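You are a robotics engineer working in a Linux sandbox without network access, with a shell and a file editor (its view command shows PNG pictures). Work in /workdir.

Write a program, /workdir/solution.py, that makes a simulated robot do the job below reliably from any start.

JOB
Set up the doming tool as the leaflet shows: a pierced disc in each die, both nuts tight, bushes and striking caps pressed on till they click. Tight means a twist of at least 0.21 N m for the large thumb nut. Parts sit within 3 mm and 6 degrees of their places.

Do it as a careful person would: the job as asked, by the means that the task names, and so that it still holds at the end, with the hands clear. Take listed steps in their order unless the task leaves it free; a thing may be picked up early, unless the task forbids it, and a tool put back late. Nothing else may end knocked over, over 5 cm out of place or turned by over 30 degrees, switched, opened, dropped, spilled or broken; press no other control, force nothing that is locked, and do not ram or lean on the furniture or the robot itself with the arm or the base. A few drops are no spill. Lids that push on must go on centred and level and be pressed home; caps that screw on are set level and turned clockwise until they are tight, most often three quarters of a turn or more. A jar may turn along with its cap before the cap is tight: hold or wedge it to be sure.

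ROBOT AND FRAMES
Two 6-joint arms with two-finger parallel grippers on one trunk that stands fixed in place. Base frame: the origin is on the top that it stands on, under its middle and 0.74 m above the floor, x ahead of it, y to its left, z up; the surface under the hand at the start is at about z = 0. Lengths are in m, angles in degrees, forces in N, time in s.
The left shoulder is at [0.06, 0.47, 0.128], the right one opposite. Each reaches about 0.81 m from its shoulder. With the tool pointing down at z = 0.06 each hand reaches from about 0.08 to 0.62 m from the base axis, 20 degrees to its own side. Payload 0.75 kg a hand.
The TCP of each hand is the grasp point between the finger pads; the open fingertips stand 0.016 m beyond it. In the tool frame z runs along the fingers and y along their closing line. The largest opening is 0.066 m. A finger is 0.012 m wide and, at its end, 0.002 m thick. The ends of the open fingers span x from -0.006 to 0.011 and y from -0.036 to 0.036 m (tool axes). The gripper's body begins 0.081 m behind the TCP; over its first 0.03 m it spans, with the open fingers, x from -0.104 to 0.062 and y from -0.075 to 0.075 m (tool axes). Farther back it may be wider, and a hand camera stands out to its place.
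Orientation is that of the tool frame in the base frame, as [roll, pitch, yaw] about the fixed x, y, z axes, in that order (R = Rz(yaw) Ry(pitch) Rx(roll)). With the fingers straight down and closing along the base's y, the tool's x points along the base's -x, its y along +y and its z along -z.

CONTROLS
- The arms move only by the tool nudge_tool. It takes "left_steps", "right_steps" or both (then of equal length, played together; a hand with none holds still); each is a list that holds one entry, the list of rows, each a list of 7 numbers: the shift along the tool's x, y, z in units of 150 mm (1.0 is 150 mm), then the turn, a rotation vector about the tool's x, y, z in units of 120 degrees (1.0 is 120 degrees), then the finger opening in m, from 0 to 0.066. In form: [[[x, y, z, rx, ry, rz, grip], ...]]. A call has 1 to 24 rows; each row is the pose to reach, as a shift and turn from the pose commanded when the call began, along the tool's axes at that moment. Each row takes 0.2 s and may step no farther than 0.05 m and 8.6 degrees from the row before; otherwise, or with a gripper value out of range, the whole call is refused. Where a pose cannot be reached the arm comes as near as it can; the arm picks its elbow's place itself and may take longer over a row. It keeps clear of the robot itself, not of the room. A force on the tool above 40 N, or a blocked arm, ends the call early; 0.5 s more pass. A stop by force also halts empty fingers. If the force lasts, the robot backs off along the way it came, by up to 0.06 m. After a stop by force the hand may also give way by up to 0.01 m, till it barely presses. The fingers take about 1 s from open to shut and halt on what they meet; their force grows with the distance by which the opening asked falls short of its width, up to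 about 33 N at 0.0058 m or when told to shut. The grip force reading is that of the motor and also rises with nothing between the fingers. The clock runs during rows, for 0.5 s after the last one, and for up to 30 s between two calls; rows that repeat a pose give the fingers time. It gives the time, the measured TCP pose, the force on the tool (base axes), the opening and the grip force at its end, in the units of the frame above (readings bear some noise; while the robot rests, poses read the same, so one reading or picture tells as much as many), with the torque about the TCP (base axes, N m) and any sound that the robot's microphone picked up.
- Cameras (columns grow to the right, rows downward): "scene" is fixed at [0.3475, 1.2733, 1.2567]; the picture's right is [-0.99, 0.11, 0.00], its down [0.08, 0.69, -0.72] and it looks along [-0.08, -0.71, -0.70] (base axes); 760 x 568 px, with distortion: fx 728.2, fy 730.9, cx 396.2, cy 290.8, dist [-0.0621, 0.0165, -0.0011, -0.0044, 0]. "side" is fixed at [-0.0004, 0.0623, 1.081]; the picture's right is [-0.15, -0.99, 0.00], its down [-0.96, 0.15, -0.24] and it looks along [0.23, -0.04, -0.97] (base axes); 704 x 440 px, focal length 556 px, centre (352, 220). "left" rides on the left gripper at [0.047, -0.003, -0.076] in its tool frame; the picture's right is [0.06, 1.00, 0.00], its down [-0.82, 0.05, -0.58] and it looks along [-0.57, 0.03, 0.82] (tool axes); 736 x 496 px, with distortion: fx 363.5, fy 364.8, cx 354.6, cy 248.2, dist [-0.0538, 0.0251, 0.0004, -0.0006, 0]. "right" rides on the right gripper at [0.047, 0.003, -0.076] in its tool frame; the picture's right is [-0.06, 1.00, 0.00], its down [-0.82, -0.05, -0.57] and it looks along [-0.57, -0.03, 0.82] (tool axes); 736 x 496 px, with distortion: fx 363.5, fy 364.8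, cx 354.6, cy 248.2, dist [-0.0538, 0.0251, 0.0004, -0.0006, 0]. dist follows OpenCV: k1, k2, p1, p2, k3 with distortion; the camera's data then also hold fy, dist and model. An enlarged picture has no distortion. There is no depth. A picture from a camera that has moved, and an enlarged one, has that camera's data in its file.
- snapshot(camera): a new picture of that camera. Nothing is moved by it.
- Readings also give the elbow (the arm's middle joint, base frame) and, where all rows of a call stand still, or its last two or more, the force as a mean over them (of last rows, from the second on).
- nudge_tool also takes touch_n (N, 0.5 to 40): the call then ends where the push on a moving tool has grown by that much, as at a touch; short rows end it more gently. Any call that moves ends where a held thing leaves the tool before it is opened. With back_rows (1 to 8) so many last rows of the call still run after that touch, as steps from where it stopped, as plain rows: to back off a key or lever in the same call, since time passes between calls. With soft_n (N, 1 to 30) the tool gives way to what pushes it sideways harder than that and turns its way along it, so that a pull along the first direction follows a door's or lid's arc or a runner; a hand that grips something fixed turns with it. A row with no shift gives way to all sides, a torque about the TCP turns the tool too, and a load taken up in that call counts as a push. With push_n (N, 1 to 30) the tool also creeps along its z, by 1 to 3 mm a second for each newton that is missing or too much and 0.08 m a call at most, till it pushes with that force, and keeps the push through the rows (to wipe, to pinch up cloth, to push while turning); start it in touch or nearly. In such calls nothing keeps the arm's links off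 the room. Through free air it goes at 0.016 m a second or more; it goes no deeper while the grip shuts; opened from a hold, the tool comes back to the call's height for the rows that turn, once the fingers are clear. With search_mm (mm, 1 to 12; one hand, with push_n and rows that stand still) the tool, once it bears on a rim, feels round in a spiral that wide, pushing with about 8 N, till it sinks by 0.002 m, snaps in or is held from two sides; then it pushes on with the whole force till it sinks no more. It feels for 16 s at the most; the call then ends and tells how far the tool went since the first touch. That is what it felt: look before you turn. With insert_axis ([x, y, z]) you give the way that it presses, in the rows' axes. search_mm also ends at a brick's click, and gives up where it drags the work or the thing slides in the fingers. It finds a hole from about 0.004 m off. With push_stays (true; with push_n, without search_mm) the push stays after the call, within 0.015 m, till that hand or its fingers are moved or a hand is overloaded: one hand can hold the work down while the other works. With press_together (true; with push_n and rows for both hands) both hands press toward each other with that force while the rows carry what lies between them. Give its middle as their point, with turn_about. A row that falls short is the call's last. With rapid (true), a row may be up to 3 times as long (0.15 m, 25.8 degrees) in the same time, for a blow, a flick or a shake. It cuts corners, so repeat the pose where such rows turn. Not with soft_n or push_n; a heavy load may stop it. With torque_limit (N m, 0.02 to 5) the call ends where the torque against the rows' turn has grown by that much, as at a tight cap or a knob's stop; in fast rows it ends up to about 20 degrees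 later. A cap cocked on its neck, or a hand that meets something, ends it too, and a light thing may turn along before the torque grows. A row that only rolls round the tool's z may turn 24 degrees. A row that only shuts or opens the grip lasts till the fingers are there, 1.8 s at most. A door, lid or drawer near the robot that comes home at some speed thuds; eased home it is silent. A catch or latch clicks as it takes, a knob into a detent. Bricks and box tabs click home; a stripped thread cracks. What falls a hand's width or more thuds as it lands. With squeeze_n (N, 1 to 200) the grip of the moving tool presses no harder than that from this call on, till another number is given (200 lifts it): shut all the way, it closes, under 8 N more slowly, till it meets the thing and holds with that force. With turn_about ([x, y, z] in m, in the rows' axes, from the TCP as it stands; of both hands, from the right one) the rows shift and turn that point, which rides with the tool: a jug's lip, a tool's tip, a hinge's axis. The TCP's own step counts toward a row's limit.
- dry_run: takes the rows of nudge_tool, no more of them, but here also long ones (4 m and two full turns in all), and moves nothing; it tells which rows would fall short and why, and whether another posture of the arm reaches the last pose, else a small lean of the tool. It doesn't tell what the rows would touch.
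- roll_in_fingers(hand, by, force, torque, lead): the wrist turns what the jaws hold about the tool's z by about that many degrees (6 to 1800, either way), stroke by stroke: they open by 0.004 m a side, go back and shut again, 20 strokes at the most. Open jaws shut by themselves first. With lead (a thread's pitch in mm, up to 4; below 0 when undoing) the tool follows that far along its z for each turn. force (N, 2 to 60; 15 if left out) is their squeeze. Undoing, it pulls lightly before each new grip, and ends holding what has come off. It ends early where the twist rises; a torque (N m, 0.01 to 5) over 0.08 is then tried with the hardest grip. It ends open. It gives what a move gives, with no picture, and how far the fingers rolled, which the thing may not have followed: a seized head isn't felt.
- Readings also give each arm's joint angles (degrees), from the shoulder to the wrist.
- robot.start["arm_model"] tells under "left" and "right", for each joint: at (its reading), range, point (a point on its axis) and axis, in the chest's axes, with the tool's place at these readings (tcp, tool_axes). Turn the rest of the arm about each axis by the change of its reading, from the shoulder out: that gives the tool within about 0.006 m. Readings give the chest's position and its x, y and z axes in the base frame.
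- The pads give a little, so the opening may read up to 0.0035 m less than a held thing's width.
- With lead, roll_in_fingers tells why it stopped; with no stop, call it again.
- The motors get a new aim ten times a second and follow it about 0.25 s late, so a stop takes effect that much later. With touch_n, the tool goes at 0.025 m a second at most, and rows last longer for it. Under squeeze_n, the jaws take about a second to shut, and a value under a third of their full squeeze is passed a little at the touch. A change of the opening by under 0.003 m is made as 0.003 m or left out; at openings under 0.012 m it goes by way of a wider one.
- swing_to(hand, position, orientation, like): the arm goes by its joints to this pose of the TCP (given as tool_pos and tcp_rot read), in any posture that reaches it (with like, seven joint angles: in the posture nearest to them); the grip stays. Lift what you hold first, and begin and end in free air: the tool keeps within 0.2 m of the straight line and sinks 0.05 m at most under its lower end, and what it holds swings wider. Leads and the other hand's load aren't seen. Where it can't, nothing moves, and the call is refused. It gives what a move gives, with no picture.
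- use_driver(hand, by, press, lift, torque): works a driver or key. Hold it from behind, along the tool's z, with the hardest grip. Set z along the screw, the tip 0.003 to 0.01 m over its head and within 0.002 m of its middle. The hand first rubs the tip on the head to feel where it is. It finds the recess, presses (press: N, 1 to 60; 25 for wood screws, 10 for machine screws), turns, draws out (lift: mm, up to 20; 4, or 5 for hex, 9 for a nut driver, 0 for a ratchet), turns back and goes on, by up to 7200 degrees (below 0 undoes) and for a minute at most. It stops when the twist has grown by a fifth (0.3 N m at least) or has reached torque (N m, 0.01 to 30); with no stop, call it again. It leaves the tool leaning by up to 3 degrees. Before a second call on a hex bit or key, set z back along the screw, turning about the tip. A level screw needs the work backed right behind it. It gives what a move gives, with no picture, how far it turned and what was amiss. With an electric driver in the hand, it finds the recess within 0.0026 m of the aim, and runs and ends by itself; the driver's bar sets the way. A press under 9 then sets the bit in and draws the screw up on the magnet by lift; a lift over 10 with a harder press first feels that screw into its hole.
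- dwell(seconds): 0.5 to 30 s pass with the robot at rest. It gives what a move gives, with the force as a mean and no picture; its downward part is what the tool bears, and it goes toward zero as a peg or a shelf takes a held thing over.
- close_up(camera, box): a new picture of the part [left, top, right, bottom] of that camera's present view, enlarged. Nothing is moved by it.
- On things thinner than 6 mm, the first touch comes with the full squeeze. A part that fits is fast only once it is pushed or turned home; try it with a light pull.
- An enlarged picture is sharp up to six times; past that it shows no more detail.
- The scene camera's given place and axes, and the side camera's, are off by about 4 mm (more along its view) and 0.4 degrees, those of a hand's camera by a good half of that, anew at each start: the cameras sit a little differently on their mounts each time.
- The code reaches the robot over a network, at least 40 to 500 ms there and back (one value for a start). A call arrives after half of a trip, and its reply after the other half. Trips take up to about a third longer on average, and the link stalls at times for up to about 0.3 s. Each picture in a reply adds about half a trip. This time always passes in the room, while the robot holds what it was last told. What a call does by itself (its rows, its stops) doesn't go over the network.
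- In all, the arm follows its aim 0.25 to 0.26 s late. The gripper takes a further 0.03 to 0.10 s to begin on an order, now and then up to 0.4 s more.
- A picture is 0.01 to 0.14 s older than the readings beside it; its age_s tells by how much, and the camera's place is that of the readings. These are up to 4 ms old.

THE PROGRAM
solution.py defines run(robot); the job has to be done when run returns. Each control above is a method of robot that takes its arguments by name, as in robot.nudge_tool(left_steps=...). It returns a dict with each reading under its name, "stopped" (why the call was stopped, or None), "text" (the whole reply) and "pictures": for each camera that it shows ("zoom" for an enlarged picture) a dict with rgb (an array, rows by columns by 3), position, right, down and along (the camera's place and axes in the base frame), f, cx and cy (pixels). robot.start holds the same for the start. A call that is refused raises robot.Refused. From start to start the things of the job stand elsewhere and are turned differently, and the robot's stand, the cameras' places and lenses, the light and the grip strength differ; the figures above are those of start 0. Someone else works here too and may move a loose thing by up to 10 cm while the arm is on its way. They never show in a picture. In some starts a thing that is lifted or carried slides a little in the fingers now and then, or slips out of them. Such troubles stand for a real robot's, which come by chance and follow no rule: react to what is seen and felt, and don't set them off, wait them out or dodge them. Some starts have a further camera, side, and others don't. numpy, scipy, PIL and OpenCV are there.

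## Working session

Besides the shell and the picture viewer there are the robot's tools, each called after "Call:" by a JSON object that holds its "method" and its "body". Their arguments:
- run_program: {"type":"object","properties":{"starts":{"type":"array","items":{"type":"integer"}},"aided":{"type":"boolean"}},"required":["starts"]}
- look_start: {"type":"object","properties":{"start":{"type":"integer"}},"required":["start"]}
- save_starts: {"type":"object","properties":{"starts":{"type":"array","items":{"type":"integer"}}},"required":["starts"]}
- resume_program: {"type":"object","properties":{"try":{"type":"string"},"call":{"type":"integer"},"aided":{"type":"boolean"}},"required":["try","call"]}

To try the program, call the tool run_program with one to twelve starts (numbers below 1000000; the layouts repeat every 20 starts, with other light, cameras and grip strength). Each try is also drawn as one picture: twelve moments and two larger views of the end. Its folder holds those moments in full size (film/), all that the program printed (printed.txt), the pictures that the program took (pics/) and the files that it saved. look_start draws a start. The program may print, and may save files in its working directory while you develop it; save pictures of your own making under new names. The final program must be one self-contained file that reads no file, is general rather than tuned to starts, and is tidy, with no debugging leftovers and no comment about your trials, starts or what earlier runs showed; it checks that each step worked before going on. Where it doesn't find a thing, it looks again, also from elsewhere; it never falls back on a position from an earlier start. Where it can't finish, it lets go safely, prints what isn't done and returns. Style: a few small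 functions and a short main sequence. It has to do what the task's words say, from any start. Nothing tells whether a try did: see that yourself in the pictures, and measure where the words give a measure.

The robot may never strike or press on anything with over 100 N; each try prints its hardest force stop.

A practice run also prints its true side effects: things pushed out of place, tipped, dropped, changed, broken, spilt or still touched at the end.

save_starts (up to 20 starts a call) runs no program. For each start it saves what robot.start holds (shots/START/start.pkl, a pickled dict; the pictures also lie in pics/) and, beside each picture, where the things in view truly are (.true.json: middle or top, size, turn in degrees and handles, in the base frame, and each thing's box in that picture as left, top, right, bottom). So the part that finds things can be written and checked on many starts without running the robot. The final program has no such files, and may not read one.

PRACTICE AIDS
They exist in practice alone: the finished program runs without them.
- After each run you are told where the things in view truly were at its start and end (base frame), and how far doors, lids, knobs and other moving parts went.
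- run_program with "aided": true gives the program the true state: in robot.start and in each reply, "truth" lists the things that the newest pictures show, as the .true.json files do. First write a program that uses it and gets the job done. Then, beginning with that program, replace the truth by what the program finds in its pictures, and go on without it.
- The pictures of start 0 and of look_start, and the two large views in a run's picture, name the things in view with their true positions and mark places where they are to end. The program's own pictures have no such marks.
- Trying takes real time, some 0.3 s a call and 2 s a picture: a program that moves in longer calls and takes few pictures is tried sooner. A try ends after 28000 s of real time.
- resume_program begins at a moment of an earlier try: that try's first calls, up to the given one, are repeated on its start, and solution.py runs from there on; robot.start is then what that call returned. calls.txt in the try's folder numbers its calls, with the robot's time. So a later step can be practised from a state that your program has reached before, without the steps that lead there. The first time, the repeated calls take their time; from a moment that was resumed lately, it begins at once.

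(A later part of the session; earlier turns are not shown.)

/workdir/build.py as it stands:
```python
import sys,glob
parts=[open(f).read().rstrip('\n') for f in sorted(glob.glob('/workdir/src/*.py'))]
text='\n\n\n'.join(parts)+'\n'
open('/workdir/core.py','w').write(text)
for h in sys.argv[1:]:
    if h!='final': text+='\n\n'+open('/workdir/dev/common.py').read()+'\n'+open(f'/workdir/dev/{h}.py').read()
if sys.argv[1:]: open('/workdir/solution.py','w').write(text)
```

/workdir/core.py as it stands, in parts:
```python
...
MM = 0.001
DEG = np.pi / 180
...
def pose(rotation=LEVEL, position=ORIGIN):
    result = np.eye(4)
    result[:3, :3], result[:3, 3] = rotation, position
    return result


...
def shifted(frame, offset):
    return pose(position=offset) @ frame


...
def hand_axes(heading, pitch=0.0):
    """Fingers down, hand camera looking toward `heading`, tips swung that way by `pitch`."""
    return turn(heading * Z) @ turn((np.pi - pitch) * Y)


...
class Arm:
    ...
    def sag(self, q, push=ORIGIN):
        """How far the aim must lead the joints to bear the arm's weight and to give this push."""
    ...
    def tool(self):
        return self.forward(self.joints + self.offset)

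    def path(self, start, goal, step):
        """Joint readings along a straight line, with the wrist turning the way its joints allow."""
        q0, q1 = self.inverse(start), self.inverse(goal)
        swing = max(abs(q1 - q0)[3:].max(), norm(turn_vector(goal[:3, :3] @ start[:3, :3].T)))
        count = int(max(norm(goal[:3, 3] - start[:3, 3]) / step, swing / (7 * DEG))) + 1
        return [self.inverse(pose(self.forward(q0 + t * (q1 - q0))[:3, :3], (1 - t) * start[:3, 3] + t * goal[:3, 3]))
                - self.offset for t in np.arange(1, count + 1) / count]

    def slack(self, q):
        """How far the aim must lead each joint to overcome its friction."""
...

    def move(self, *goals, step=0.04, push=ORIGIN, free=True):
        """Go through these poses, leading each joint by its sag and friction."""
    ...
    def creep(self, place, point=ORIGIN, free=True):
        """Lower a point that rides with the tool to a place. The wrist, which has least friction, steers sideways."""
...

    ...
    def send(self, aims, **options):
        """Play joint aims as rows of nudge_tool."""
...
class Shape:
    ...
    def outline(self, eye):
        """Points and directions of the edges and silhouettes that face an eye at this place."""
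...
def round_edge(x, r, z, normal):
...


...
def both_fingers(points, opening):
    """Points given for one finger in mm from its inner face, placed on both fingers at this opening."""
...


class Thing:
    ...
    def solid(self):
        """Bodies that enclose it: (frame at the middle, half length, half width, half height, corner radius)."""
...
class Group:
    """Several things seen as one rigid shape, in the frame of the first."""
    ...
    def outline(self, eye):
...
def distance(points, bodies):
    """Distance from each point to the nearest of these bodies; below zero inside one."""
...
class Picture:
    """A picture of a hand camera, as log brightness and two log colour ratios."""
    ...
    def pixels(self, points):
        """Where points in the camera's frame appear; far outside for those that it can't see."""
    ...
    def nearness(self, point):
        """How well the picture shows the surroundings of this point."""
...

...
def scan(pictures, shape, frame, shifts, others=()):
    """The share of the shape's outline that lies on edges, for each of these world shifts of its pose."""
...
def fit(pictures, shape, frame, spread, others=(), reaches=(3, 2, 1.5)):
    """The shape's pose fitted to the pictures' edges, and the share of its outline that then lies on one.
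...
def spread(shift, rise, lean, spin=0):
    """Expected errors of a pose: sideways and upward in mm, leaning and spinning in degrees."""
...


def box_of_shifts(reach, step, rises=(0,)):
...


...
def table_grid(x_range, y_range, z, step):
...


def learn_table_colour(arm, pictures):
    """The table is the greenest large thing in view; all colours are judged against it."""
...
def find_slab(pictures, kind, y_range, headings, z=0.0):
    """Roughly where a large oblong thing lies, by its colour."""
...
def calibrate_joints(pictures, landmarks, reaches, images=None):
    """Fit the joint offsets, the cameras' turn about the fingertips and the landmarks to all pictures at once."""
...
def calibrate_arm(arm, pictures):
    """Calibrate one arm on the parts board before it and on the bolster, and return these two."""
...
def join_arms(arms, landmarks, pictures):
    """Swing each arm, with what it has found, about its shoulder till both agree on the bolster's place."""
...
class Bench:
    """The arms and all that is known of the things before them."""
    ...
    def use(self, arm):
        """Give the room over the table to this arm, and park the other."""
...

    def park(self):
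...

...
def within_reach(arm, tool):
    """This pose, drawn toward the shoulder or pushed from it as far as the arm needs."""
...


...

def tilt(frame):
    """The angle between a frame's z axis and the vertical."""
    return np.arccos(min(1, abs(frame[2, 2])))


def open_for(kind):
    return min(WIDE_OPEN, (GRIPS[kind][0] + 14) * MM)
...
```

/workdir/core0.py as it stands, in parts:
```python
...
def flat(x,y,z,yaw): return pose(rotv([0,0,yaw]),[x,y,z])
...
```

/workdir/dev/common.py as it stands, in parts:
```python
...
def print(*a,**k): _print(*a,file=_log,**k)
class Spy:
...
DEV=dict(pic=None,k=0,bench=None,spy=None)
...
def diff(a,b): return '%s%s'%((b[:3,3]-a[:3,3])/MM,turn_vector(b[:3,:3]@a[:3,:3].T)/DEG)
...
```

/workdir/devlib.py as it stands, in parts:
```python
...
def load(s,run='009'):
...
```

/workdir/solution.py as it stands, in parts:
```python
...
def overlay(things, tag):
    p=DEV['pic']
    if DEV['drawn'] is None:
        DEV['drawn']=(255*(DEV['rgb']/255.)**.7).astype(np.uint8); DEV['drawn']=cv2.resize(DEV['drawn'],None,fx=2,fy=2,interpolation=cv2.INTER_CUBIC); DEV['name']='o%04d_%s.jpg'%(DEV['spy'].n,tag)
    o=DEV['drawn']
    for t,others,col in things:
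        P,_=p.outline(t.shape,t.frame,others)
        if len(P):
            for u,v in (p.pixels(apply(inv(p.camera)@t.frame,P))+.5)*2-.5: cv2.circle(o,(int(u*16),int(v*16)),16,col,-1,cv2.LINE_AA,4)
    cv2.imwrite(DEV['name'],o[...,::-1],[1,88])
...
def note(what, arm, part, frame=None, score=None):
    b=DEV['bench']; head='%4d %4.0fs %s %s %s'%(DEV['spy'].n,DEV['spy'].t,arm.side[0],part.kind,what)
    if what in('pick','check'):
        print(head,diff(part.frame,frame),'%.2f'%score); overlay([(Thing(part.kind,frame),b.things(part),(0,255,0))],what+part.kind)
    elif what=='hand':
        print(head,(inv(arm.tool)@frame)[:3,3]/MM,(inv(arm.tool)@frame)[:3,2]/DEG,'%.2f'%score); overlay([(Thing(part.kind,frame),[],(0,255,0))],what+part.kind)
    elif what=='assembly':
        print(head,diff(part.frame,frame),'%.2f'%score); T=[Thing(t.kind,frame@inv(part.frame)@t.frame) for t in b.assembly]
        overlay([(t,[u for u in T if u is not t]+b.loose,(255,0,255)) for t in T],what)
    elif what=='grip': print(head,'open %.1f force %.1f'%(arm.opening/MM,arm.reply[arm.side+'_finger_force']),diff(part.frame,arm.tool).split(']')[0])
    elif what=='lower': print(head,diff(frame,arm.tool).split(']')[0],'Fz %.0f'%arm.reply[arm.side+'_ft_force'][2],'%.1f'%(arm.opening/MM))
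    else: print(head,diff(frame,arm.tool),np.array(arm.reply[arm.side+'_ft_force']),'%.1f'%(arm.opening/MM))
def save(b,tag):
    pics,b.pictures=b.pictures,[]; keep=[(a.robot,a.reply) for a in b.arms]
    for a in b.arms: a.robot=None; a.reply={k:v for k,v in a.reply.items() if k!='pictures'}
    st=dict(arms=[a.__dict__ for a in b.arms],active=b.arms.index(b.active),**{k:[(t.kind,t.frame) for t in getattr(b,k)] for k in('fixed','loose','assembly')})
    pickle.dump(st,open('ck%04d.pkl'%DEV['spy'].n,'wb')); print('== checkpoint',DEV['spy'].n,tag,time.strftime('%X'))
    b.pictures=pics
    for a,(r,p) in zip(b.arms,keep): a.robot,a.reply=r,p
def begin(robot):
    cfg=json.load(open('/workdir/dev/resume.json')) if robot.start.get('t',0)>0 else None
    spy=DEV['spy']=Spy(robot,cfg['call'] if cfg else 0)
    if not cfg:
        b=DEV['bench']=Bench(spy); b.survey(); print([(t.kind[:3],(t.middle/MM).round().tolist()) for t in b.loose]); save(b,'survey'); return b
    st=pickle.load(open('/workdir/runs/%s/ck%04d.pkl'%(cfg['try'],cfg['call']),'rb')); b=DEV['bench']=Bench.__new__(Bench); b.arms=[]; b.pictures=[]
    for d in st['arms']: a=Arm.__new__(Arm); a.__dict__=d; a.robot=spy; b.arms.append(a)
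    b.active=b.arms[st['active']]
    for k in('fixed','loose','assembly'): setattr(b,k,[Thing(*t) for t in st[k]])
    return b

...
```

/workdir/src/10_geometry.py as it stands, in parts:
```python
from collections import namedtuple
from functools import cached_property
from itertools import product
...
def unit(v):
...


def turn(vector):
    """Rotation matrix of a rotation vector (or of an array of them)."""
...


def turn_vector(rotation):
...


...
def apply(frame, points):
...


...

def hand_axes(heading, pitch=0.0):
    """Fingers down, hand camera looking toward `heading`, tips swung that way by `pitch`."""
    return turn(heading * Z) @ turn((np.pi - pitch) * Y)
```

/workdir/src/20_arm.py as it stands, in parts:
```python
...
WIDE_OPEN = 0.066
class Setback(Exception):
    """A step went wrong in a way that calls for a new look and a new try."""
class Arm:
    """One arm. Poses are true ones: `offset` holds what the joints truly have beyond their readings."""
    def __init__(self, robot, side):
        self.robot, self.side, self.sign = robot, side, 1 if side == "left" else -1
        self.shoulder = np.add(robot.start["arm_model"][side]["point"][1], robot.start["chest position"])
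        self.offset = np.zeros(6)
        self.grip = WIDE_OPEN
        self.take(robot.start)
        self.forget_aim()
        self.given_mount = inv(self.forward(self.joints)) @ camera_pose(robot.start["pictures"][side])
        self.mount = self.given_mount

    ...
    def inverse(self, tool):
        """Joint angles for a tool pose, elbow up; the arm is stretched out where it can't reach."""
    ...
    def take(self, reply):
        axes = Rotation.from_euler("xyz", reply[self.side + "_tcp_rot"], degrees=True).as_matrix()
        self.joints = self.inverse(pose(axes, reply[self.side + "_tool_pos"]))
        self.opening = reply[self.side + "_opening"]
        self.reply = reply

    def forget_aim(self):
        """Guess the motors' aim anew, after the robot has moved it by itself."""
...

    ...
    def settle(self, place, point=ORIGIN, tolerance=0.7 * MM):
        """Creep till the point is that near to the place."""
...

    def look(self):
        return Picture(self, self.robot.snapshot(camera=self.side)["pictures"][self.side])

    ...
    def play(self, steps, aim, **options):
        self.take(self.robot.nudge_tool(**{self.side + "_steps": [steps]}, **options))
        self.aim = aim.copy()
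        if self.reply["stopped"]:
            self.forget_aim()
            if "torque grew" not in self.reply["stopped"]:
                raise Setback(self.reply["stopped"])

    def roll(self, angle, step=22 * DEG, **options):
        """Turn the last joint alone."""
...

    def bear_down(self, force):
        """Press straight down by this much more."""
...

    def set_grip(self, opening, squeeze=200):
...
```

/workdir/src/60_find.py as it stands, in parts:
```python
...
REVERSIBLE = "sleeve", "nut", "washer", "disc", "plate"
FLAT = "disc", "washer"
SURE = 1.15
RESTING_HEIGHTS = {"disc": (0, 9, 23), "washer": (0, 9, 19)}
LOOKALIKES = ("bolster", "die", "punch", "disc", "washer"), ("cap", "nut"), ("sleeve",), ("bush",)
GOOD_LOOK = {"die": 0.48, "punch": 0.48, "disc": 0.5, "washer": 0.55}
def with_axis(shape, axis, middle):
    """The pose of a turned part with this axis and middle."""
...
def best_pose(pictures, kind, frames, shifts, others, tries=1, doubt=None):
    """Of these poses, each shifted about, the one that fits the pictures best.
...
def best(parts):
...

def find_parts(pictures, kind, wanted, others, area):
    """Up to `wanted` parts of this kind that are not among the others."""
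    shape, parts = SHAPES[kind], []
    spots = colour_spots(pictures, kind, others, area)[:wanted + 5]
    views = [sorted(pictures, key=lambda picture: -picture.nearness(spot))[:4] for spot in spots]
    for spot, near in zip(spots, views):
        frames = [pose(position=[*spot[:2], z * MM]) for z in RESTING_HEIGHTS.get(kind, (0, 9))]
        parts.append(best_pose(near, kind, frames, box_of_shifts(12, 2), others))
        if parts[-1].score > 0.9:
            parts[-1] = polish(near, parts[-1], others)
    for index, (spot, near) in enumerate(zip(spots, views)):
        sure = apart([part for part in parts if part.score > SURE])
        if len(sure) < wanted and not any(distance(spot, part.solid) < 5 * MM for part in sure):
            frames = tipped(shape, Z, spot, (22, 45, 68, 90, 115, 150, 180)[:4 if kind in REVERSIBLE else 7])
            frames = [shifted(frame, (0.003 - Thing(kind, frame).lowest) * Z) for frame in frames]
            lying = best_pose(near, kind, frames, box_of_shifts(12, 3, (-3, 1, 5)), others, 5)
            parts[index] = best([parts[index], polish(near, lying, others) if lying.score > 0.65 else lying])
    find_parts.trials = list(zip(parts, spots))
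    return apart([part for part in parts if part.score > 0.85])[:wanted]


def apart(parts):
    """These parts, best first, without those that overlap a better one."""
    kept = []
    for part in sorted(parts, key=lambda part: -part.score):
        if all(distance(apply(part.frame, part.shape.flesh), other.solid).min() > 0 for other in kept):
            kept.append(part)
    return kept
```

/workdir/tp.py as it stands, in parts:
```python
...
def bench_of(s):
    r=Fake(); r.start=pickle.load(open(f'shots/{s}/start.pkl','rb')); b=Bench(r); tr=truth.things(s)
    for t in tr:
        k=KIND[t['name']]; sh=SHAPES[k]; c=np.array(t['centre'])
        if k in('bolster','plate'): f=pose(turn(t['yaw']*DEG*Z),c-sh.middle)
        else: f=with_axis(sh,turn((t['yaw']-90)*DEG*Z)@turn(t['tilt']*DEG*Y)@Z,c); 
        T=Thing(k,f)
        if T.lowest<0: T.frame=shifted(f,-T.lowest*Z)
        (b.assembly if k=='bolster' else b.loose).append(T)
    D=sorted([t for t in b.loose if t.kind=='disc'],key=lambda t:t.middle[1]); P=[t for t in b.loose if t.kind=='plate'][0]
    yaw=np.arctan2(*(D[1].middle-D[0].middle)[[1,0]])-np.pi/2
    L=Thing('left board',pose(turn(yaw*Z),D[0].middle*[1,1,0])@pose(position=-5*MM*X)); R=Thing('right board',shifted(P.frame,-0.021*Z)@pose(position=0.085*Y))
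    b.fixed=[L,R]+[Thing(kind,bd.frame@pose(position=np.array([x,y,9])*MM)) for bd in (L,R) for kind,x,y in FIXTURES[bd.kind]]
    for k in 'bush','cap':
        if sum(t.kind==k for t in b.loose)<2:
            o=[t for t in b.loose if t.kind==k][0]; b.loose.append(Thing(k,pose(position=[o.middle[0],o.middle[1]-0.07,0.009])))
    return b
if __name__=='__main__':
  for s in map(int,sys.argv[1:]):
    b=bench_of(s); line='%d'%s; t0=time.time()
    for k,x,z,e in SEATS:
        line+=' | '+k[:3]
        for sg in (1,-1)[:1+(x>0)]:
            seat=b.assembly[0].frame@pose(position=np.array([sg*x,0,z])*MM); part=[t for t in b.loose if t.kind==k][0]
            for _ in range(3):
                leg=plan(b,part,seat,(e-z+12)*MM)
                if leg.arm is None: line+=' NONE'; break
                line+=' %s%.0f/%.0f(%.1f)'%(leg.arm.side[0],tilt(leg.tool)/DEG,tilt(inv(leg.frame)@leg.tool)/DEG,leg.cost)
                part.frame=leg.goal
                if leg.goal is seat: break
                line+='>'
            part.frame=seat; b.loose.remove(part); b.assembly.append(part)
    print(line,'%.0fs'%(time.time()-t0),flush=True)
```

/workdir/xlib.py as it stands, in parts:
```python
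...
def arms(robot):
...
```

Call:
{"method": "resume_program", "body": {"try": "027_start0", "call": 599}}

```text
start 0: the program ran to its end; ended at 953 s after 20 calls; force stops 0; side effects: none; picture: runs/028_start0/film.png
truly, at the start (base frame, m): die bolster middle [0.328, -0.013, 0.046], turned -89.0 degrees; guide plate middle [0.333, -0.365, 0.026], turned -5.0 degrees; cup die middle [0.43, 0.332, 0.024], turned -90.0 degrees; pierced disc middle [0.35, 0.355, 0.024], turned -90.0 degrees; post sleeve middle [0.355, 0.178, 0.03], turned 39.0 degrees; thick washer middle [0.285, 0.365, 0.021], turned -90.0 degrees; doming punch middle [0.409, -0.11, 0.018], turned 175.0 degrees; cup die middle [0.43, 0.228, 0.024], turned -90.0 degrees; pierced disc middle [0.35, 0.28, 0.024], turned -90.0 degrees; post sleeve middle [0.257, 0.184, 0.03], turned 41.0 degrees; thick washer middle [0.285, 0.25, 0.021], turned -90.0 degrees; doming punch middle [0.429, -0.288, 0.044], turned -95.0 degrees; large thumb nut middle [0.243, 0.325, 0.017], turned -90.0 degrees; guide bush middle [0.334, -0.2, 0.02], turned -140.0 degrees; striking cap middle [0.235, -0.18, 0.019], turned 144.0 degrees; large thumb nut middle [0.404, 0.151, 0.008], turned 11.0 degrees
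truly, at the end (base frame, m): die bolster middle [0.328, -0.013, 0.046], turned -89.0 degrees; guide plate middle [0.328, -0.014, 0.065], turned 91.0 degrees; cup die middle [0.329, -0.049, 0.033], turned -120.0 degrees; pierced disc middle [0.329, -0.05, 0.046], turned -15.0 degrees; post sleeve middle [0.327, 0.084, 0.039], turned 25.0 degrees; doming punch middle [0.409, -0.11, 0.018], turned 175.0 degrees; doming punch middle [0.328, 0.023, 0.082], turned -64.0 degrees; large thumb nut middle [0.327, 0.085, 0.081], turned -144.0 degrees; striking cap middle [0.328, 0.023, 0.118], turned 157.0 degrees; guide bush middle [0.328, 0.022, 0.071], turned -64.0 degrees; striking cap middle [0.238, -0.256, 0.019], turned -3.0 degrees; doming tool leaflet middle [0.595, 0.03, 0.133], turned -89.0 degrees; die board middle [0.345, 0.28, 0.012], turned -90.0 degrees; punch board middle [0.34, -0.281, 0.017], turned -96.0 degrees
```

```bash
cd /workdir && cat runs/028_start0/log.txt | cut -c1-300 | grep -v '^left_\|^right_\|^chest'; tail -5 runs/028_start0/printed.txt | cut -c1-200
```

```text
 604  932s l cap check [ 0.5  1.9 -0.8][ 1.  -0.6 -0. ] 1.18
[ 1.4 -2.5  2.1] [8.9, -13.8, 5.7] None
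[ 0.  -0.9  2. ] [-3.5, 6.4, 2.1] None
[ 0.7 -1.7  2. ] [4.9, -7.3, 12.7] None
[ 0.9 -1.   1.7] [4.3, -5.8, 16.2] None
   ODD 614 ['heard: snap'] ['stopped', 'text', 't', 'heard', 'pictures']
[ 0.1 -0.4  0.7] [-3.4, 6.5, 15.0] None
[ 0.4 -0.5  0.6] [-2.6, 3.8, 21.0] None
[ 1.  -1.3  0.4] [2.5, -6.3, 34.9]
t: 952.5
```

```bash
cd /workdir && cat > dev/e8.py <<'EOF'
def run(robot):
    spy=DEV['spy']=Spy(robot); b=Bench(spy); rng=np.random.default_rng(1); L=[]
    b.park()
    for arm in b.arms[::-1]:
        b.use(arm); total=[arm.aim.copy()]; send=arm.send
        def logged(aims,arm=arm,send=send,total=total,**o):
            a0=arm.aim.copy(); q0=arm.joints.copy(); send(aims,**o); path=total[0]+np.array([a0]+list(aims))-a0; total[0]=path[-1]
            L.append((arm.side,path,q0,arm.joints.copy(),arm.sag(arm.joints),arm.slack(arm.joints)))
        arm.send=logged
        for k in range(9):
            c=np.array([rng.uniform(.2,.38),arm.sign*rng.uniform(.0,.38),rng.uniform(.14,.17)])
            G=within_reach(arm,pose(hand_axes(rng.uniform(-120,60)*DEG*arm.sign,rng.choice([0,0,10,25])*DEG),c))
            arm.move(within_reach(arm,shifted(G,0.06*Z))); arm.move(shifted(G,0.016*Z),step=.015); e=[(arm.tool[2,3]-G[2,3])/MM-16]
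            for z in 8,3,0,9,0:
                if z==9: arm.move(shifted(G,z*MM*Z),step=.012)
                else: arm.creep(G[:3,3]+z*MM*Z)
                e.append((arm.tool[2,3]-G[2,3])/MM-z)
            print(arm.side,'%.0f'%(norm(G[:2,3]-arm.shoulder[:2])/MM),np.array(e))
        arm.send=send
    pickle.dump(L,open('moves.pkl','wb'))
EOF
python3 build.py e8
```

```text
(no output)
```

Call:
{"method": "run_program", "body": {"starts": [0,1,2,3]}}

```text
start 0: the program ran to its end; ended at 204 s after 132 calls; force stops 0; side effects: none; picture: runs/029_start0/film.png
truly, at the start (base frame, m): die bolster middle [0.328, -0.013, 0.046], turned -89.0 degrees; guide plate middle [0.333, -0.365, 0.026], turned -5.0 degrees; cup die middle [0.43, 0.332, 0.024], turned -90.0 degrees; pierced disc middle [0.35, 0.355, 0.024], turned -90.0 degrees; post sleeve middle [0.355, 0.178, 0.03], turned 39.0 degrees; thick washer middle [0.285, 0.365, 0.021], turned -90.0 degrees; doming punch middle [0.409, -0.11, 0.018], turned 175.0 degrees; cup die middle [0.43, 0.228, 0.024], turned -90.0 degrees; pierced disc middle [0.35, 0.28, 0.024], turned -90.0 degrees; post sleeve middle [0.257, 0.184, 0.03], turned 41.0 degrees; thick washer middle [0.285, 0.25, 0.021], turned -90.0 degrees; doming punch middle [0.429, -0.288, 0.044], turned -95.0 degrees; large thumb nut middle [0.243, 0.325, 0.017], turned -90.0 degrees; guide bush middle [0.334, -0.2, 0.02], turned -140.0 degrees; striking cap middle [0.235, -0.18, 0.019], turned 144.0 degrees; large thumb nut middle [0.404, 0.151, 0.008], turned 11.0 degrees
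truly, at the end (base frame, m): die bolster middle [0.328, -0.013, 0.046], turned -89.0 degrees; guide plate middle [0.333, -0.365, 0.026], turned -5.0 degrees; cup die middle [0.43, 0.332, 0.024], turned -90.0 degrees; pierced disc middle [0.35, 0.355, 0.024], turned -90.0 degrees; post sleeve middle [0.355, 0.178, 0.03], turned 39.0 degrees; thick washer middle [0.285, 0.365, 0.021], turned -90.0 degrees; doming punch middle [0.409, -0.11, 0.018], turned 175.0 degrees; cup die middle [0.43, 0.228, 0.024], turned -90.0 degrees; pierced disc middle [0.35, 0.28, 0.024], turned -90.0 degrees; post sleeve middle [0.257, 0.184, 0.03], turned 41.0 degrees; thick washer middle [0.285, 0.25, 0.021], turned -90.0 degrees; doming punch middle [0.429, -0.288, 0.044], turned -95.0 degrees; large thumb nut middle [0.243, 0.325, 0.017], turned -90.0 degrees; guide bush middle [0.334, -0.2, 0.02], turned -140.0 degrees; striking cap middle [0.235, -0.18, 0.019], turned 144.0 degrees; large thumb nut middle [0.404, 0.151, 0.008], turned 11.0 degrees

start 1: the program ran to its end; ended at 220 s after 132 calls; force stops 0; side effects: none; picture: runs/029_start1/film.png
truly, at the start (base frame, m): die bolster middle [0.322, -0.09, 0.046], turned -94.0 degrees; guide plate middle [0.345, -0.455, 0.026], turned 0.0 degrees; cup die middle [0.43, 0.232, 0.024], turned -90.0 degrees; pierced disc middle [0.35, 0.255, 0.024], turned -90.0 degrees; post sleeve middle [0.193, 0.031, 0.011], turned -179.0 degrees; thick washer middle [0.285, 0.265, 0.021], turned -90.0 degrees; doming punch middle [0.433, -0.285, 0.044], turned -90.0 degrees; cup die middle [0.415, 0.08, 0.024], turned 81.0 degrees; pierced disc middle [0.35, 0.18, 0.024], turned -90.0 degrees; post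 sleeve middle [0.232, 0.273, 0.03], turned 19.0 degrees; thick washer middle [0.285, 0.15, 0.021], turned -90.0 degrees; doming punch middle [0.433, -0.37, 0.044], turned -90.0 degrees; large thumb nut middle [0.243, 0.225, 0.017], turned -90.0 degrees; guide bush middle [0.314, -0.251, 0.02], turned 0.0 degrees; striking cap middle [0.219, -0.251, 0.016], turned -40.0 degrees; large thumb nut middle [0.236, 0.181, 0.017], turned -173.0 degrees
truly, at the end (base frame, m): die bolster middle [0.322, -0.09, 0.046], turned -94.0 degrees; guide plate middle [0.345, -0.455, 0.026], turned 0.0 degrees; cup die middle [0.43, 0.232, 0.024], turned -90.0 degrees; pierced disc middle [0.35, 0.255, 0.024], turned -90.0 degrees; post sleeve middle [0.193, 0.031, 0.011], turned -179.0 degrees; thick washer middle [0.285, 0.265, 0.021], turned -90.0 degrees; doming punch middle [0.433, -0.285, 0.044], turned -90.0 degrees; cup die middle [0.415, 0.08, 0.024], turned 81.0 degrees; pierced disc middle [0.35, 0.18, 0.024], turned -90.0 degrees; post sleeve middle [0.232, 0.273, 0.03], turned 19.0 degrees; thick washer middle [0.285, 0.15, 0.021], turned -90.0 degrees; doming punch middle [0.433, -0.37, 0.044], turned -90.0 degrees; large thumb nut middle [0.243, 0.225, 0.017], turned -90.0 degrees; guide bush middle [0.314, -0.251, 0.02], turned 0.0 degrees; striking cap middle [0.219, -0.251, 0.016], turned -40.0 degrees; large thumb nut middle [0.236, 0.181, 0.017], turned -173.0 degrees

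start 2: the program ran to its end; ended at 209 s after 132 calls; force stops 0; side effects: none; picture: runs/029_start2/film.png
truly, at the start (base frame, m): die bolster middle [0.274, -0.098, 0.046], turned 40.0 degrees; guide plate middle [0.33, -0.446, 0.026], turned -5.0 degrees; cup die middle [0.423, 0.229, 0.024], turned -87.0 degrees; pierced disc middle [0.342, 0.247, 0.024], turned -87.0 degrees; post sleeve middle [0.281, 0.186, 0.03], turned 84.0 degrees; thick washer middle [0.276, 0.253, 0.021], turned -87.0 degrees; doming punch middle [0.431, -0.284, 0.044], turned -95.0 degrees; cup die middle [0.436, 0.11, 0.024], turned -123.0 degrees; pierced disc middle [0.346, 0.172, 0.024], turned -87.0 degrees; post sleeve middle [0.308, 0.087, 0.03], turned -120.0 degrees; thick washer middle [0.283, 0.138, 0.021], turned -87.0 degrees; doming punch middle [0.424, -0.368, 0.044], turned -95.0 degrees; large thumb nut middle [0.237, 0.211, 0.017], turned -87.0 degrees; guide bush middle [0.344, -0.276, 0.02], turned -95.0 degrees; striking cap middle [0.259, -0.269, 0.019], turned -95.0 degrees; large thumb nut middle [0.226, 0.106, 0.017], turned -54.0 degrees
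truly, at the end (base frame, m): die bolster middle [0.274, -0.098, 0.046], turned 40.0 degrees; guide plate middle [0.33, -0.446, 0.026], turned -5.0 degrees; cup die middle [0.423, 0.229, 0.024], turned -87.0 degrees; pierced disc middle [0.342, 0.247, 0.024], turned -87.0 degrees; post sleeve middle [0.281, 0.186, 0.03], turned 84.0 degrees; thick washer middle [0.276, 0.253, 0.021], turned -87.0 degrees; doming punch middle [0.431, -0.284, 0.044], turned -95.0 degrees; cup die middle [0.436, 0.11, 0.024], turned -123.0 degrees; pierced disc middle [0.346, 0.172, 0.024], turned -87.0 degrees; post sleeve middle [0.308, 0.087, 0.03], turned -120.0 degrees; thick washer middle [0.283, 0.138, 0.021], turned -87.0 degrees; doming punch middle [0.424, -0.368, 0.044], turned -95.0 degrees; large thumb nut middle [0.237, 0.211, 0.017], turned -87.0 degrees; guide bush middle [0.344, -0.276, 0.02], turned -95.0 degrees; striking cap middle [0.259, -0.269, 0.019], turned -95.0 degrees; large thumb nut middle [0.226, 0.106, 0.017], turned -54.0 degrees

start 3: the program ran to its end; ended at 201 s after 132 calls; force stops 0; side effects: none; picture: runs/029_start3/film.png
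truly, at the start (base frame, m): die bolster middle [0.239, -0.123, 0.046], turned -161.0 degrees; guide plate middle [0.295, -0.505, 0.026], turned 0.0 degrees; cup die middle [0.379, 0.201, 0.024], turned -10.0 degrees; pierced disc middle [0.297, 0.206, 0.024], turned -90.0 degrees; post sleeve middle [0.336, -0.016, 0.011], turned -179.0 degrees; thick washer middle [0.232, 0.215, 0.021], turned -90.0 degrees; doming punch middle [0.383, -0.335, 0.044], turned -90.0 degrees; cup die middle [0.381, 0.111, 0.024], turned 150.0 degrees; pierced disc middle [0.297, 0.131, 0.024], turned -90.0 degrees; post sleeve middle [0.179, 0.025, 0.03], turned 170.0 degrees; thick washer middle [0.233, 0.1, 0.021], turned -90.0 degrees; doming punch middle [0.383, -0.42, 0.044], turned -90.0 degrees; large thumb nut middle [0.19, 0.175, 0.017], turned -90.0 degrees; guide bush middle [0.25, -0.291, 0.018], turned 51.0 degrees; striking cap middle [0.164, -0.345, 0.017], turned -147.0 degrees; large thumb nut middle [0.185, 0.132, 0.017], turned 95.0 degrees
truly, at the end (base frame, m): die bolster middle [0.239, -0.123, 0.046], turned -161.0 degrees; guide plate middle [0.295, -0.505, 0.026], turned 0.0 degrees; cup die middle [0.379, 0.201, 0.024], turned -10.0 degrees; pierced disc middle [0.297, 0.206, 0.024], turned -90.0 degrees; post sleeve middle [0.336, -0.016, 0.011], turned -179.0 degrees; thick washer middle [0.232, 0.215, 0.021], turned -90.0 degrees; doming punch middle [0.383, -0.335, 0.044], turned -90.0 degrees; cup die middle [0.381, 0.111, 0.024], turned 150.0 degrees; pierced disc middle [0.297, 0.131, 0.024], turned -90.0 degrees; post sleeve middle [0.179, 0.025, 0.03], turned 170.0 degrees; thick washer middle [0.233, 0.1, 0.021], turned -90.0 degrees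; doming punch middle [0.383, -0.42, 0.044], turned -90.0 degrees; large thumb nut middle [0.19, 0.175, 0.017], turned -90.0 degrees; guide bush middle [0.25, -0.291, 0.018], turned 51.0 degrees; striking cap middle [0.164, -0.345, 0.017], turned -147.0 degrees; large thumb nut middle [0.185, 0.132, 0.017], turned 95.0 degrees
```

```bash
cd /workdir && paste runs/029_start[0-3]/log.txt | sed 's/  */ /g' ; cat > t7.py <<'EOF'
import pickle,numpy as np,sys
np.set_printoptions(precision=2,suppress=True,linewidth=200)
D=np.pi/180
for s in range(4):
  L=pickle.load(open(f'runs/029_start{s}/moves.pkl','rb'))
  for side in('left','right'):
    line=f'{s} {side[0]}'
    for j in range(5):
        A=[];y=[]
        for sd,path,q0,q1,sag,sl in L:
            if sd!=side: continue
            d=np.diff(path[:,j]); d=d[abs(d)>0.02*D]
            if not len(d) or abs(q1[j]-q0[j])<0.25*D or np.sign(d[-1])!=np.sign(q1[j]-q0[j]) or abs((np.sign(d)).sum())<len(d)*0.7: continue
            A.append([1,np.sign(d[-1])*sl[j]/D,sag[j]/D if j in(1,2) else 0]); y.append((path[-1,j]-q1[j]-sag[j])/D)
        A=np.array(A);y=np.array(y); x=np.linalg.lstsq(A,y,rcond=None)[0]
        line+=' | j%d n%d s%.2f g%.2f r%.2f'%(j,len(y),x[1],x[2],np.std(y-A@x))
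    print(line)
EOF
python3 t7.py
```

```text
right 257 [-0.7 0.3 0.1 -0.8 -0.6 0.5]	right 256 [ 0.1 0.3 -0.3 -1. -0.6 -0.3]	right 256 [ 1.3 0.5 -0.9 -0.5 0.6 -0.1]	right 256 [-0.9 0.4 -0.2 -0.3 -0.2 0.8]
right 266 [-0.2 -1. 0.3 -1.5 -0.4 0.7]	right 266 [ 0.6 -1. -0.6 -0.8 -1.2 1.7]	right 266 [-0.7 1.2 -0.8 -0.3 0.3 0.7]	right 266 [-0.3 -0.2 -0.1 -0.5 -0.1 0.3]
right 234 [ 0.1 0.3 -0.8 0.1 -0.2 1.5]	right 234 [ 1.3 -0.5 1.5 -0.1 -1.2 1.3]	right 234 [ 0.7 0.2 -0.3 -0.4 0.4 -0.6]	right 234 [ 1.2 -1.3 -0.3 0.6 -0.9 0.5]
right 356 [-0.9 -0. -0.7 -0.2 -0.5 0.3]	right 356 [ 1. -4. -0.2 -1.3 -1.3 0.8]	right 355 [-0.2 -0.2 -0.3 0.2 -0.6 1.1]	right 356 [ 0.8 -0.3 -1.1 0.7 -0.7 1.1]
right 410 [ 1.6 -1.8 -0.4 0.4 -0.2 -0.1]	right 410 [-0.1 -0.7 0.4 -0.6 -0.4 -0.3]	right 410 [-0.3 -0.2 -0.5 0.7 -0.4 -0.1]	right 410 [ 1. -1.1 -0.5 -0.5 -0.6 1. ]
right 334 [ 0.4 0.4 -0.9 -0.8 0.3 0.3]	right 333 [-0.8 -0.5 0.4 -0. -0.9 2.4]	right 333 [-1.3 -0.1 -0.7 0.1 0.3 -0.2]	right 333 [-0. -0.8 -0. -2.5 0.1 1.4]
right 451 [-0.7 -0.7 1.3 -0.6 -1.5 0.6]	right 451 [-1.6 -1.9 -0.6 -1.5 -1.7 1.8]	right 451 [-0.6 -3.2 0.1 -0.4 0.1 -0.1]	right 451 [ 0.2 -1. -0.4 -0.1 -0.4 0.4]
right 307 [ 1.1 -1. -1.2 -1. -1.2 1.1]	right 307 [ 0.8 -1.5 1. -0.2 -2. 0.4]	right 307 [ 1.1 -1.1 -1.5 -0.3 0.1 0.1]	right 307 [-0.1 -0.3 -0.1 -1.7 -1. 0.7]
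right 307 [ 0.3 -1.5 -1.4 -1.2 -0.3 0.8]	right 307 [-1.5 -0.3 -0.3 -0.9 -1.1 1.1]	right 307 [-0.1 -0.7 -1. -0.5 -0.7 0.1]	right 307 [ 0.9 -1.2 0.2 -0.6 -0.4 1. ]
left 382 [-0.4 0.9 -0.5 -0.8 -0.7 1.3]	left 382 [ 0.2 -0.6 0.3 -1.7 -0.2 0.4]	left 382 [ 0.8 -0.1 0.3 0.2 -0.9 1.4]	left 382 [-0.6 -0.7 -0.4 -0.3 -0. -0.3]
left 360 [-1.3 -0.5 0.2 0.2 -0.6 0.3]	left 360 [ 1.6 -2. -0.8 0.1 1. 1.6]	left 360 [ 0.1 1.2 -0.5 -0.5 -2.4 2.1]	left 360 [ 1.3 -1. -0.2 0.1 -0.6 0.1]
left 314 [ 0.2 -0.4 -0.7 0.3 0.3 0.8]	left 314 [-0.4 0.7 -0.3 -0.1 -1.9 1.4]	left 314 [ 0.8 0.4 -0.5 0.3 -1.1 0.4]	left 314 [-0.4 -0. 0.2 0.2 -0.1 0.7]
left 473 [-1.9 -1.4 -0.7 0.6 -0.5 -0.9]	left 472 [-1.9 1. 1.2 2. -1. -5.7]	left 472 [-0.4 1.1 -1. -0.7 1.2 1.6]	left 473 [-0.8 -0.3 -0.2 0.4 -2.7 0.5]
left 430 [-0.7 -0.8 -0.6 -1.2 -0.4 1.1]	left 430 [-0.2 -2.9 -2.5 -1.5 1.5 -0.3]	left 430 [ 0.6 -0.7 0.5 -0.4 -3. 2.3]	left 430 [ 0.7 -0.3 -1.7 -0.3 -0.3 -0.1]
left 310 [-0.7 0. -0.4 -0.9 0. -0.4]	left 310 [-1.3 -1.7 -1. -0.8 -1.2 2.4]	left 310 [-0.1 -0.4 0.4 -0.7 -0.4 0.5]	left 310 [ 1.3 -0.9 -0.6 -0.6 0.1 0.8]
left 303 [ 0.9 -1. -0.4 -0.5 -0.1 0.8]	left 303 [ 1.4 -1.1 -0.3 0.6 -1.7 -0.5]	left 303 [ 0.8 0.4 -0.6 -0.1 -1.4 1.5]	left 303 [ 1.3 0.2 -0.5 -0.9 -0.8 0.5]
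left 432 [ 0.1 0.1 -1.3 -1.6 1.1 -0.2]	left 432 [-0.2 -0.2 -2. -0.1 -3.2 1.5]	left 432 [ 0.2 -0.4 0.5 -1.8 -0.2 2. ]	left 432 [ 0.5 0.4 -0.5 0.2 -0.9 1. ]
left 343 [ 0.8 -0.7 -1. -0.4 -0.1 -0.6]	left 343 [ 0.6 -0.5 0.7 0.8 -1.5 -0.8]	left 343 [ 0.5 0.1 -0.2 -0.2 -1.6 1.2]	left 343 [ 0.2 -0.9 0.3 -0.8 -1.1 0.9]
0 l | j0 n17 s0.93 g0.00 r0.12 | j1 n42 s0.85 g-0.19 r0.18 | j2 n59 s0.93 g6.19 r0.26 | j3 n34 s0.46 g0.00 r0.26 | j4 n60 s0.85 g0.00 r0.19
0 r | j0 n13 s1.08 g0.00 r0.14 | j1 n41 s0.98 g0.17 r0.20 | j2 n60 s0.96 g-4.07 r0.26 | j3 n18 s0.47 g0.00 r0.19 | j4 n62 s0.66 g0.00 r0.21
1 l | j0 n16 s1.02 g0.00 r0.20 | j1 n42 s1.01 g-0.06 r0.22 | j2 n57 s1.08 g-5.80 r0.29 | j3 n40 s0.24 g0.00 r0.27 | j4 n56 s0.37 g0.00 r0.29
1 r | j0 n16 s0.78 g0.00 r0.13 | j1 n41 s1.05 g0.13 r0.21 | j2 n60 s1.04 g0.70 r0.29 | j3 n33 s0.40 g0.00 r0.13 | j4 n60 s0.82 g0.00 r0.22
2 l | j0 n14 s0.77 g0.00 r0.08 | j1 n37 s1.02 g-0.52 r0.13 | j2 n62 s1.13 g-4.03 r0.20 | j3 n34 s0.04 g0.00 r0.26 | j4 n62 s0.69 g0.00 r0.22
2 r | j0 n15 s0.95 g0.00 r0.13 | j1 n36 s1.14 g0.30 r0.12 | j2 n59 s0.87 g1.50 r0.23 | j3 n30 s0.57 g0.00 r0.15 | j4 n62 s0.51 g0.00 r0.20
3 l | j0 n13 s0.75 g0.00 r0.11 | j1 n41 s0.92 g-0.27 r0.14 | j2 n60 s1.08 g3.86 r0.25 | j3 n35 s0.41 g0.00 r0.30 | j4 n61 s0.74 g0.00 r0.23
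3 r | j0 n14 s0.84 g0.00 r0.15 | j1 n37 s1.03 g-0.22 r0.12 | j2 n60 s1.05 g0.67 r0.15 | j3 n34 s0.06 g0.00 r0.15 | j4 n61 s0.61 g0.00 r0.15
```

```bash
cd /workdir && cp -r src old/src_a && python3 - <<'EOF'
s=open('src/20_arm.py').read()
s=s.replace('''        self.grip = WIDE_OPEN
        self.take(robot.start)''','''        self.grip, self.heard = WIDE_OPEN, ""
        self.take(robot.start)''')
s=s.replace('''        self.opening = reply[self.side + "_opening"]
        self.reply = reply
''','''        self.opening, self.stopped = reply[self.side + "_opening"], reply["stopped"]
        self.force, self.torque = np.array(reply[self.side + "_ft_force"]), np.array(reply[self.side + "_torque"])
        self.heard += str(reply.get("heard", ""))
''')
s=s.replace('''        if self.reply["stopped"]:
            self.forget_aim()
            if "torque grew" not in self.reply["stopped"]:
                raise Setback(self.reply["stopped"])''','''        if self.stopped:
            self.forget_aim()
            if "torque grew" not in self.stopped:
                raise Setback(self.stopped)''')
s=s.replace('''        return Picture(self, self.robot.snapshot(camera=self.side)["pictures"][self.side])''','''        reply = self.robot.snapshot(camera=self.side)
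        self.heard += str(reply.get("heard", ""))
        return Picture(self, reply["pictures"][self.side])''')
open('src/20_arm.py','w').write(s)

s=open('src/60_find.py').read()
s=s.replace('''RESTING_HEIGHTS = {"disc": (0, 9, 23), "washer": (0, 9, 19)}
''','')
s=s.replace('''        frames = [pose(position=[*spot[:2], z * MM]) for z in RESTING_HEIGHTS.get(kind, (0, 9))]
''','''        frames = [pose(position=[*spot[:2], z]) for z in floors(spot, kind, others)]
''')
s=s.replace('''def find_parts(''','''def floors(spot, kind, others):
    """The heights at which a part near this spot may stand."""
    tops = {0.0}
    for thing in others:
        if thing.shape.block is not None or thing.kind == kind + " stand":
            top = thing.frame[2, 3] + thing.solid[0][3] * 2
            if distance(np.r_[spot[:2], top], thing.solid[:1]) < 0.02:
                tops.add(round(top, 3))
    return sorted(tops)


def find_parts(''')
s=s.replace('''    find_parts.trials = list(zip(parts, spots))
    return apart([part for part in parts if part.score > 0.85])[:wanted]
''','''    return apart([part for part in parts if part.score > 0.85])
''').replace('"""Up to `wanted` parts of this kind that are not among the others."""','"""Parts of this kind that are not among the others, best first."""')
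s+='''

def levelled(part):
    """The part's pose, set quite upright if it is nearly so: then it stands on something flat."""
    if tilt(part.frame) > 4 * DEG:
        return part.frame
    axis = part.frame[:3, 2]
    return pose(turn(np.cross(axis, np.sign(axis[2]) * Z)), part.middle) @ shifted(part.frame, -part.middle)
'''
open('src/60_find.py','w').write(s)

s=open('src/10_geometry.py').read()
s=s.replace('''def hand_axes(''','''def tilt(frame):
    """The angle between a frame's z axis and the vertical."""
    return np.arccos(min(1, abs(frame[2, 2])))


def hand_axes(''')
open('src/10_geometry.py','w').write(s)
EOF
cat > src/70_bench.py <<'EOF'
# ---------------------------------------------------------------- the bench

# Places from which a hand looks at a strip of the table: x, y from the strip's middle, z, heading and pitch.
VIEWS = [(0.20, 0, 0.23, 0, -10), (0.31, 0.11, 0.23, -90, -8), (0.38, 0, 0.24, -165, -10),
         (0.29, -0.14, 0.21, -88, -5), (0.21, -0.17, 0.21, 5, -10), (0.32, -0.13, 0.22, 75, -8)]
FIXTURES = {
    "left board": [("disc stand", 5, 0), ("disc stand", 5, 75), ("washer stand", -60, -30), ("washer stand", -60, 85),
                   ("sleeve peg", 5, -78), ("sleeve peg", -55, -78), ("nut peg", -102, -50), ("nut peg", -102, 45)],
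    "right board": [("holder", 88, 0), ("holder", 88, 85)],
}
PARTS = {"plate": 1, "sleeve": 2, "bush": 2, "cap": 2, "nut": 2, "die": 2, "punch": 2, "disc": 2, "washer": 2}


class Bench:
    """The arms and all that is known of the things before them."""

    def __init__(self, robot):
        self.arms = [Arm(robot, "left"), Arm(robot, "right")]
        self.arm = self.arms[0]
        self.fixed, self.loose, self.assembly = [], [], []
        self.held = self.grasp = None

    def things(self, *leave_out):
        return [thing for thing in self.assembly + self.fixed + self.loose if thing not in leave_out]

    def missing(self, kind):
        return PARTS[kind] - sum(thing.kind == kind for thing in self.things() + [self.held] * bool(self.held))

    def place(self, x, height):
        """The pose of a seat, given in mm on the bolster."""
        return self.assembly[0].frame @ pose(position=np.array([x, 0, height]) * MM)

    @property
    def far_edge(self):
        return self.fixed[0].frame[0, 3] + 0.125

    @property
    def surroundings(self):
        """Bodies to keep out of: the leaflet, what stands behind it, and the robot's own column."""
        slope = pose(turn(29 * DEG * Y), [self.far_edge + 0.01, 0, 0]) @ pose(position=0.5 * X)
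        return [(slope, 0.5, 1, 0.5, 0), (pose(position=[self.far_edge + 0.575, 0, 0]), 0.5, 1, 1, 0),
                (pose(position=[0, -0.03, 0]), 0.01, 0.08, 1, 0.05)]

    def obstacles(self, place, *leave_out):
        """The bodies that a hand at this place could meet."""
        near = [thing for thing in self.things(*leave_out) if norm(thing.middle - place) < 0.18 + thing.shape.extent]
        return [body for thing in near for body in thing.solid] + self.surroundings

    def use(self, arm):
        """Give the room over the table to this arm, and park the other."""
        if arm is not self.arm:
            self.park()
            self.arm = arm

    def park(self):
        self.travel(pose(hand_axes(0), [0.28, 0.56 * self.arm.sign, 0.22]))

    def travel(self, goal):
        """Carry the hand, and what it holds, over all that stands on the way to this pose."""
        arm, start = self.arm, self.arm.tool
        way = np.linspace(start[:2, 3], goal[:2, 3], 12)
        tops = [apply(body[0], body[3] * Z)[2] + (body[4] if abs(body[0][2, 2]) < 0.9 else 0)
                for thing in self.things() for body in thing.solid
                if norm(way - body[0][:2, 3], axis=1).min() < 0.15 + body[1]]
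        points = hand_points(arm.opening)[0]
        if self.held:
            points = np.vstack([points, apply(inv(self.grasp), self.held.shape.edges[0])])
        ends = [shifted(end, max(0, max(tops + [0.04]) + 0.02 - apply(end, points)[:, 2].min()) * Z)
                for end in (start, goal)]
        inward = [shifted(end, min(0, self.far_edge - 0.08 - end[0, 3]) * X) if self.fixed else end for end in ends]
        arm.move(*[within_reach(arm, stop) for stop in (ends[0], *inward, ends[1])])
        arm.move(goal, step=0.015)

    def look_round(self, middle):
        """Pictures from all sides of the strip of the table about this y."""
        arm, pictures = self.arm, []
        for x, y, z, heading, pitch in VIEWS:
            view = pose(hand_axes(heading * DEG * arm.sign, pitch * DEG), [x, middle + y * arm.sign, z])
            (arm.move if pictures else self.travel)(within_reach(arm, view))
            pictures.append(arm.look())
        return pictures

    def survey(self):
        """Look at both boards and the bolster, calibrate the arms on them, and find the parts."""
        found, pictures = {}, []
        for arm in self.arms[::-1]:
            self.use(arm)
            arm.move(pose(hand_axes(0), [0.3, 0.275 * arm.sign - 0.045, 0.27]))
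            own = [arm.look()]
            learn_table_colour(arm, own)
            board = find_slab(own, arm.side + " board", np.sort(arm.sign * np.array([0.1, 0.46])), [0])
            own += self.look_round(board.frame[1, 3])
            found[arm] = calibrate_arm(arm, own)
            pictures += own
        (left, bolster), (right, _) = landmarks = [found[arm] for arm in self.arms]
        join_arms(self.arms, landmarks, pictures)
        calibrate_joints(pictures, [left, right, bolster], (4, 3, 2))
        self.assembly = [bolster]
        self.fixed = [left, right] + [Thing(kind, board.frame @ pose(position=np.array([x, y, 9]) * MM))
                                      for board in (left, right) for kind, x, y in FIXTURES[board.kind]]
        self.search(pictures)

    def look_again(self, y):
        """New pictures of the strip of the table about this y, with the assembly found in them anew."""
        if not self.held:
            self.use(self.arms[int(y < (self.fixed[0].frame[1, 3] + self.fixed[1].frame[1, 3]) / 2)])
            self.arm.grip = WIDE_OPEN
        pictures = self.look_round(y)
        if abs(self.assembly[0].frame[1, 3] - y) < 0.15 and not self.see_assembly(pictures):
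            plated = any(thing.kind == "plate" for thing in self.assembly)
            slab = find_slab(pictures, "plate" if plated else "bolster", (y - 0.2, y + 0.2),
                             np.arange(0, 180, 3) * DEG, 0.06 * plated).frame
            half_turn = pose(turn(np.pi * Z * (slab[:3, 0] @ self.assembly[0].frame[:3, 0] < 0)), -0.06 * plated * Z)
            self.see_assembly(pictures, slab @ half_turn)
        return pictures

    def see_assembly(self, pictures, guess=None):
        """Move the known assembly to where the pictures show it. False if they don't."""
        group, frame, others = Group(self.assembly), self.assembly[0].frame, self.loose + [self.held] * bool(self.held)
        seen, shifts = frame if guess is None else guess, box_of_shifts(6, 1)
        seen = shifted(seen, shifts[scan(pictures, group, seen, shifts, others).argmax()])
        if guess is not None:
            seen, _ = fit(pictures, group, seen, spread(5, 0.3, 0.02, 3), others, (10, 6, 4))
        for reaches in (4, 3), (2, 1.5):
            seen, share = fit(pictures, group, seen, spread(1, 0.3, 0.02, 0.2), others, reaches)
        note("assembly", self.arm, self.assembly[0], seen, share)
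        if share > 0.42:
            for thing in self.assembly:
                thing.frame = seen @ inv(frame) @ thing.frame
        return share > 0.42

    def forget_moved(self, pictures):
        """Forget the loose parts that these pictures should show and don't."""
        for part in list(self.loose):
            near = [picture for picture in pictures if picture.nearness(part.middle) > 2.5]
            if len(near) > 1 and best_pose(near, part.kind, [part.frame], box_of_shifts(4, 2), self.things(part)).score < 0.6:
                self.loose.remove(part)

    def search(self, pictures):
        """Add the missing parts that the pictures show."""
        left, right = self.fixed[:2]
        area = (0.07, self.far_edge + 0.025), (right.frame[1, 3] - 0.28, left.frame[1, 3] + 0.26)
        for kind in filter(self.missing, PARTS):
            if kind == "plate":
                found = find_plate(pictures, area[1], self.things())
            else:
                found = find_parts(pictures, kind, self.missing(kind), self.things(), area)
            taken = self.surroundings + [body for part in self.loose for body in part.solid]
            self.loose += [part for part in found if distance(part.middle, taken) > 3 * MM][:self.missing(kind)]
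        note("found", self.arm, None)


def within_reach(arm, tool):
    """This pose, drawn toward the shoulder or pushed from it as far as the arm needs."""
    inward = unit((arm.shoulder - tool[:3, 3]) * [1, 1, 0])
    options = [shifted(tool, step * inward) for step in sorted(np.arange(-20, 61) * 0.004, key=abs)]
    return next((option for option in options if arm.margin(option) > -2 * DEG), tool)
EOF
python3 - <<'EOF'
s=open('/workdir/src/60_find.py').read()
s=s.replace('''def apart(parts):''','''def find_plate(pictures, y_range, others):
    """The guide plate, on its rails, on the table or aslant between them; none if it isn't there."""
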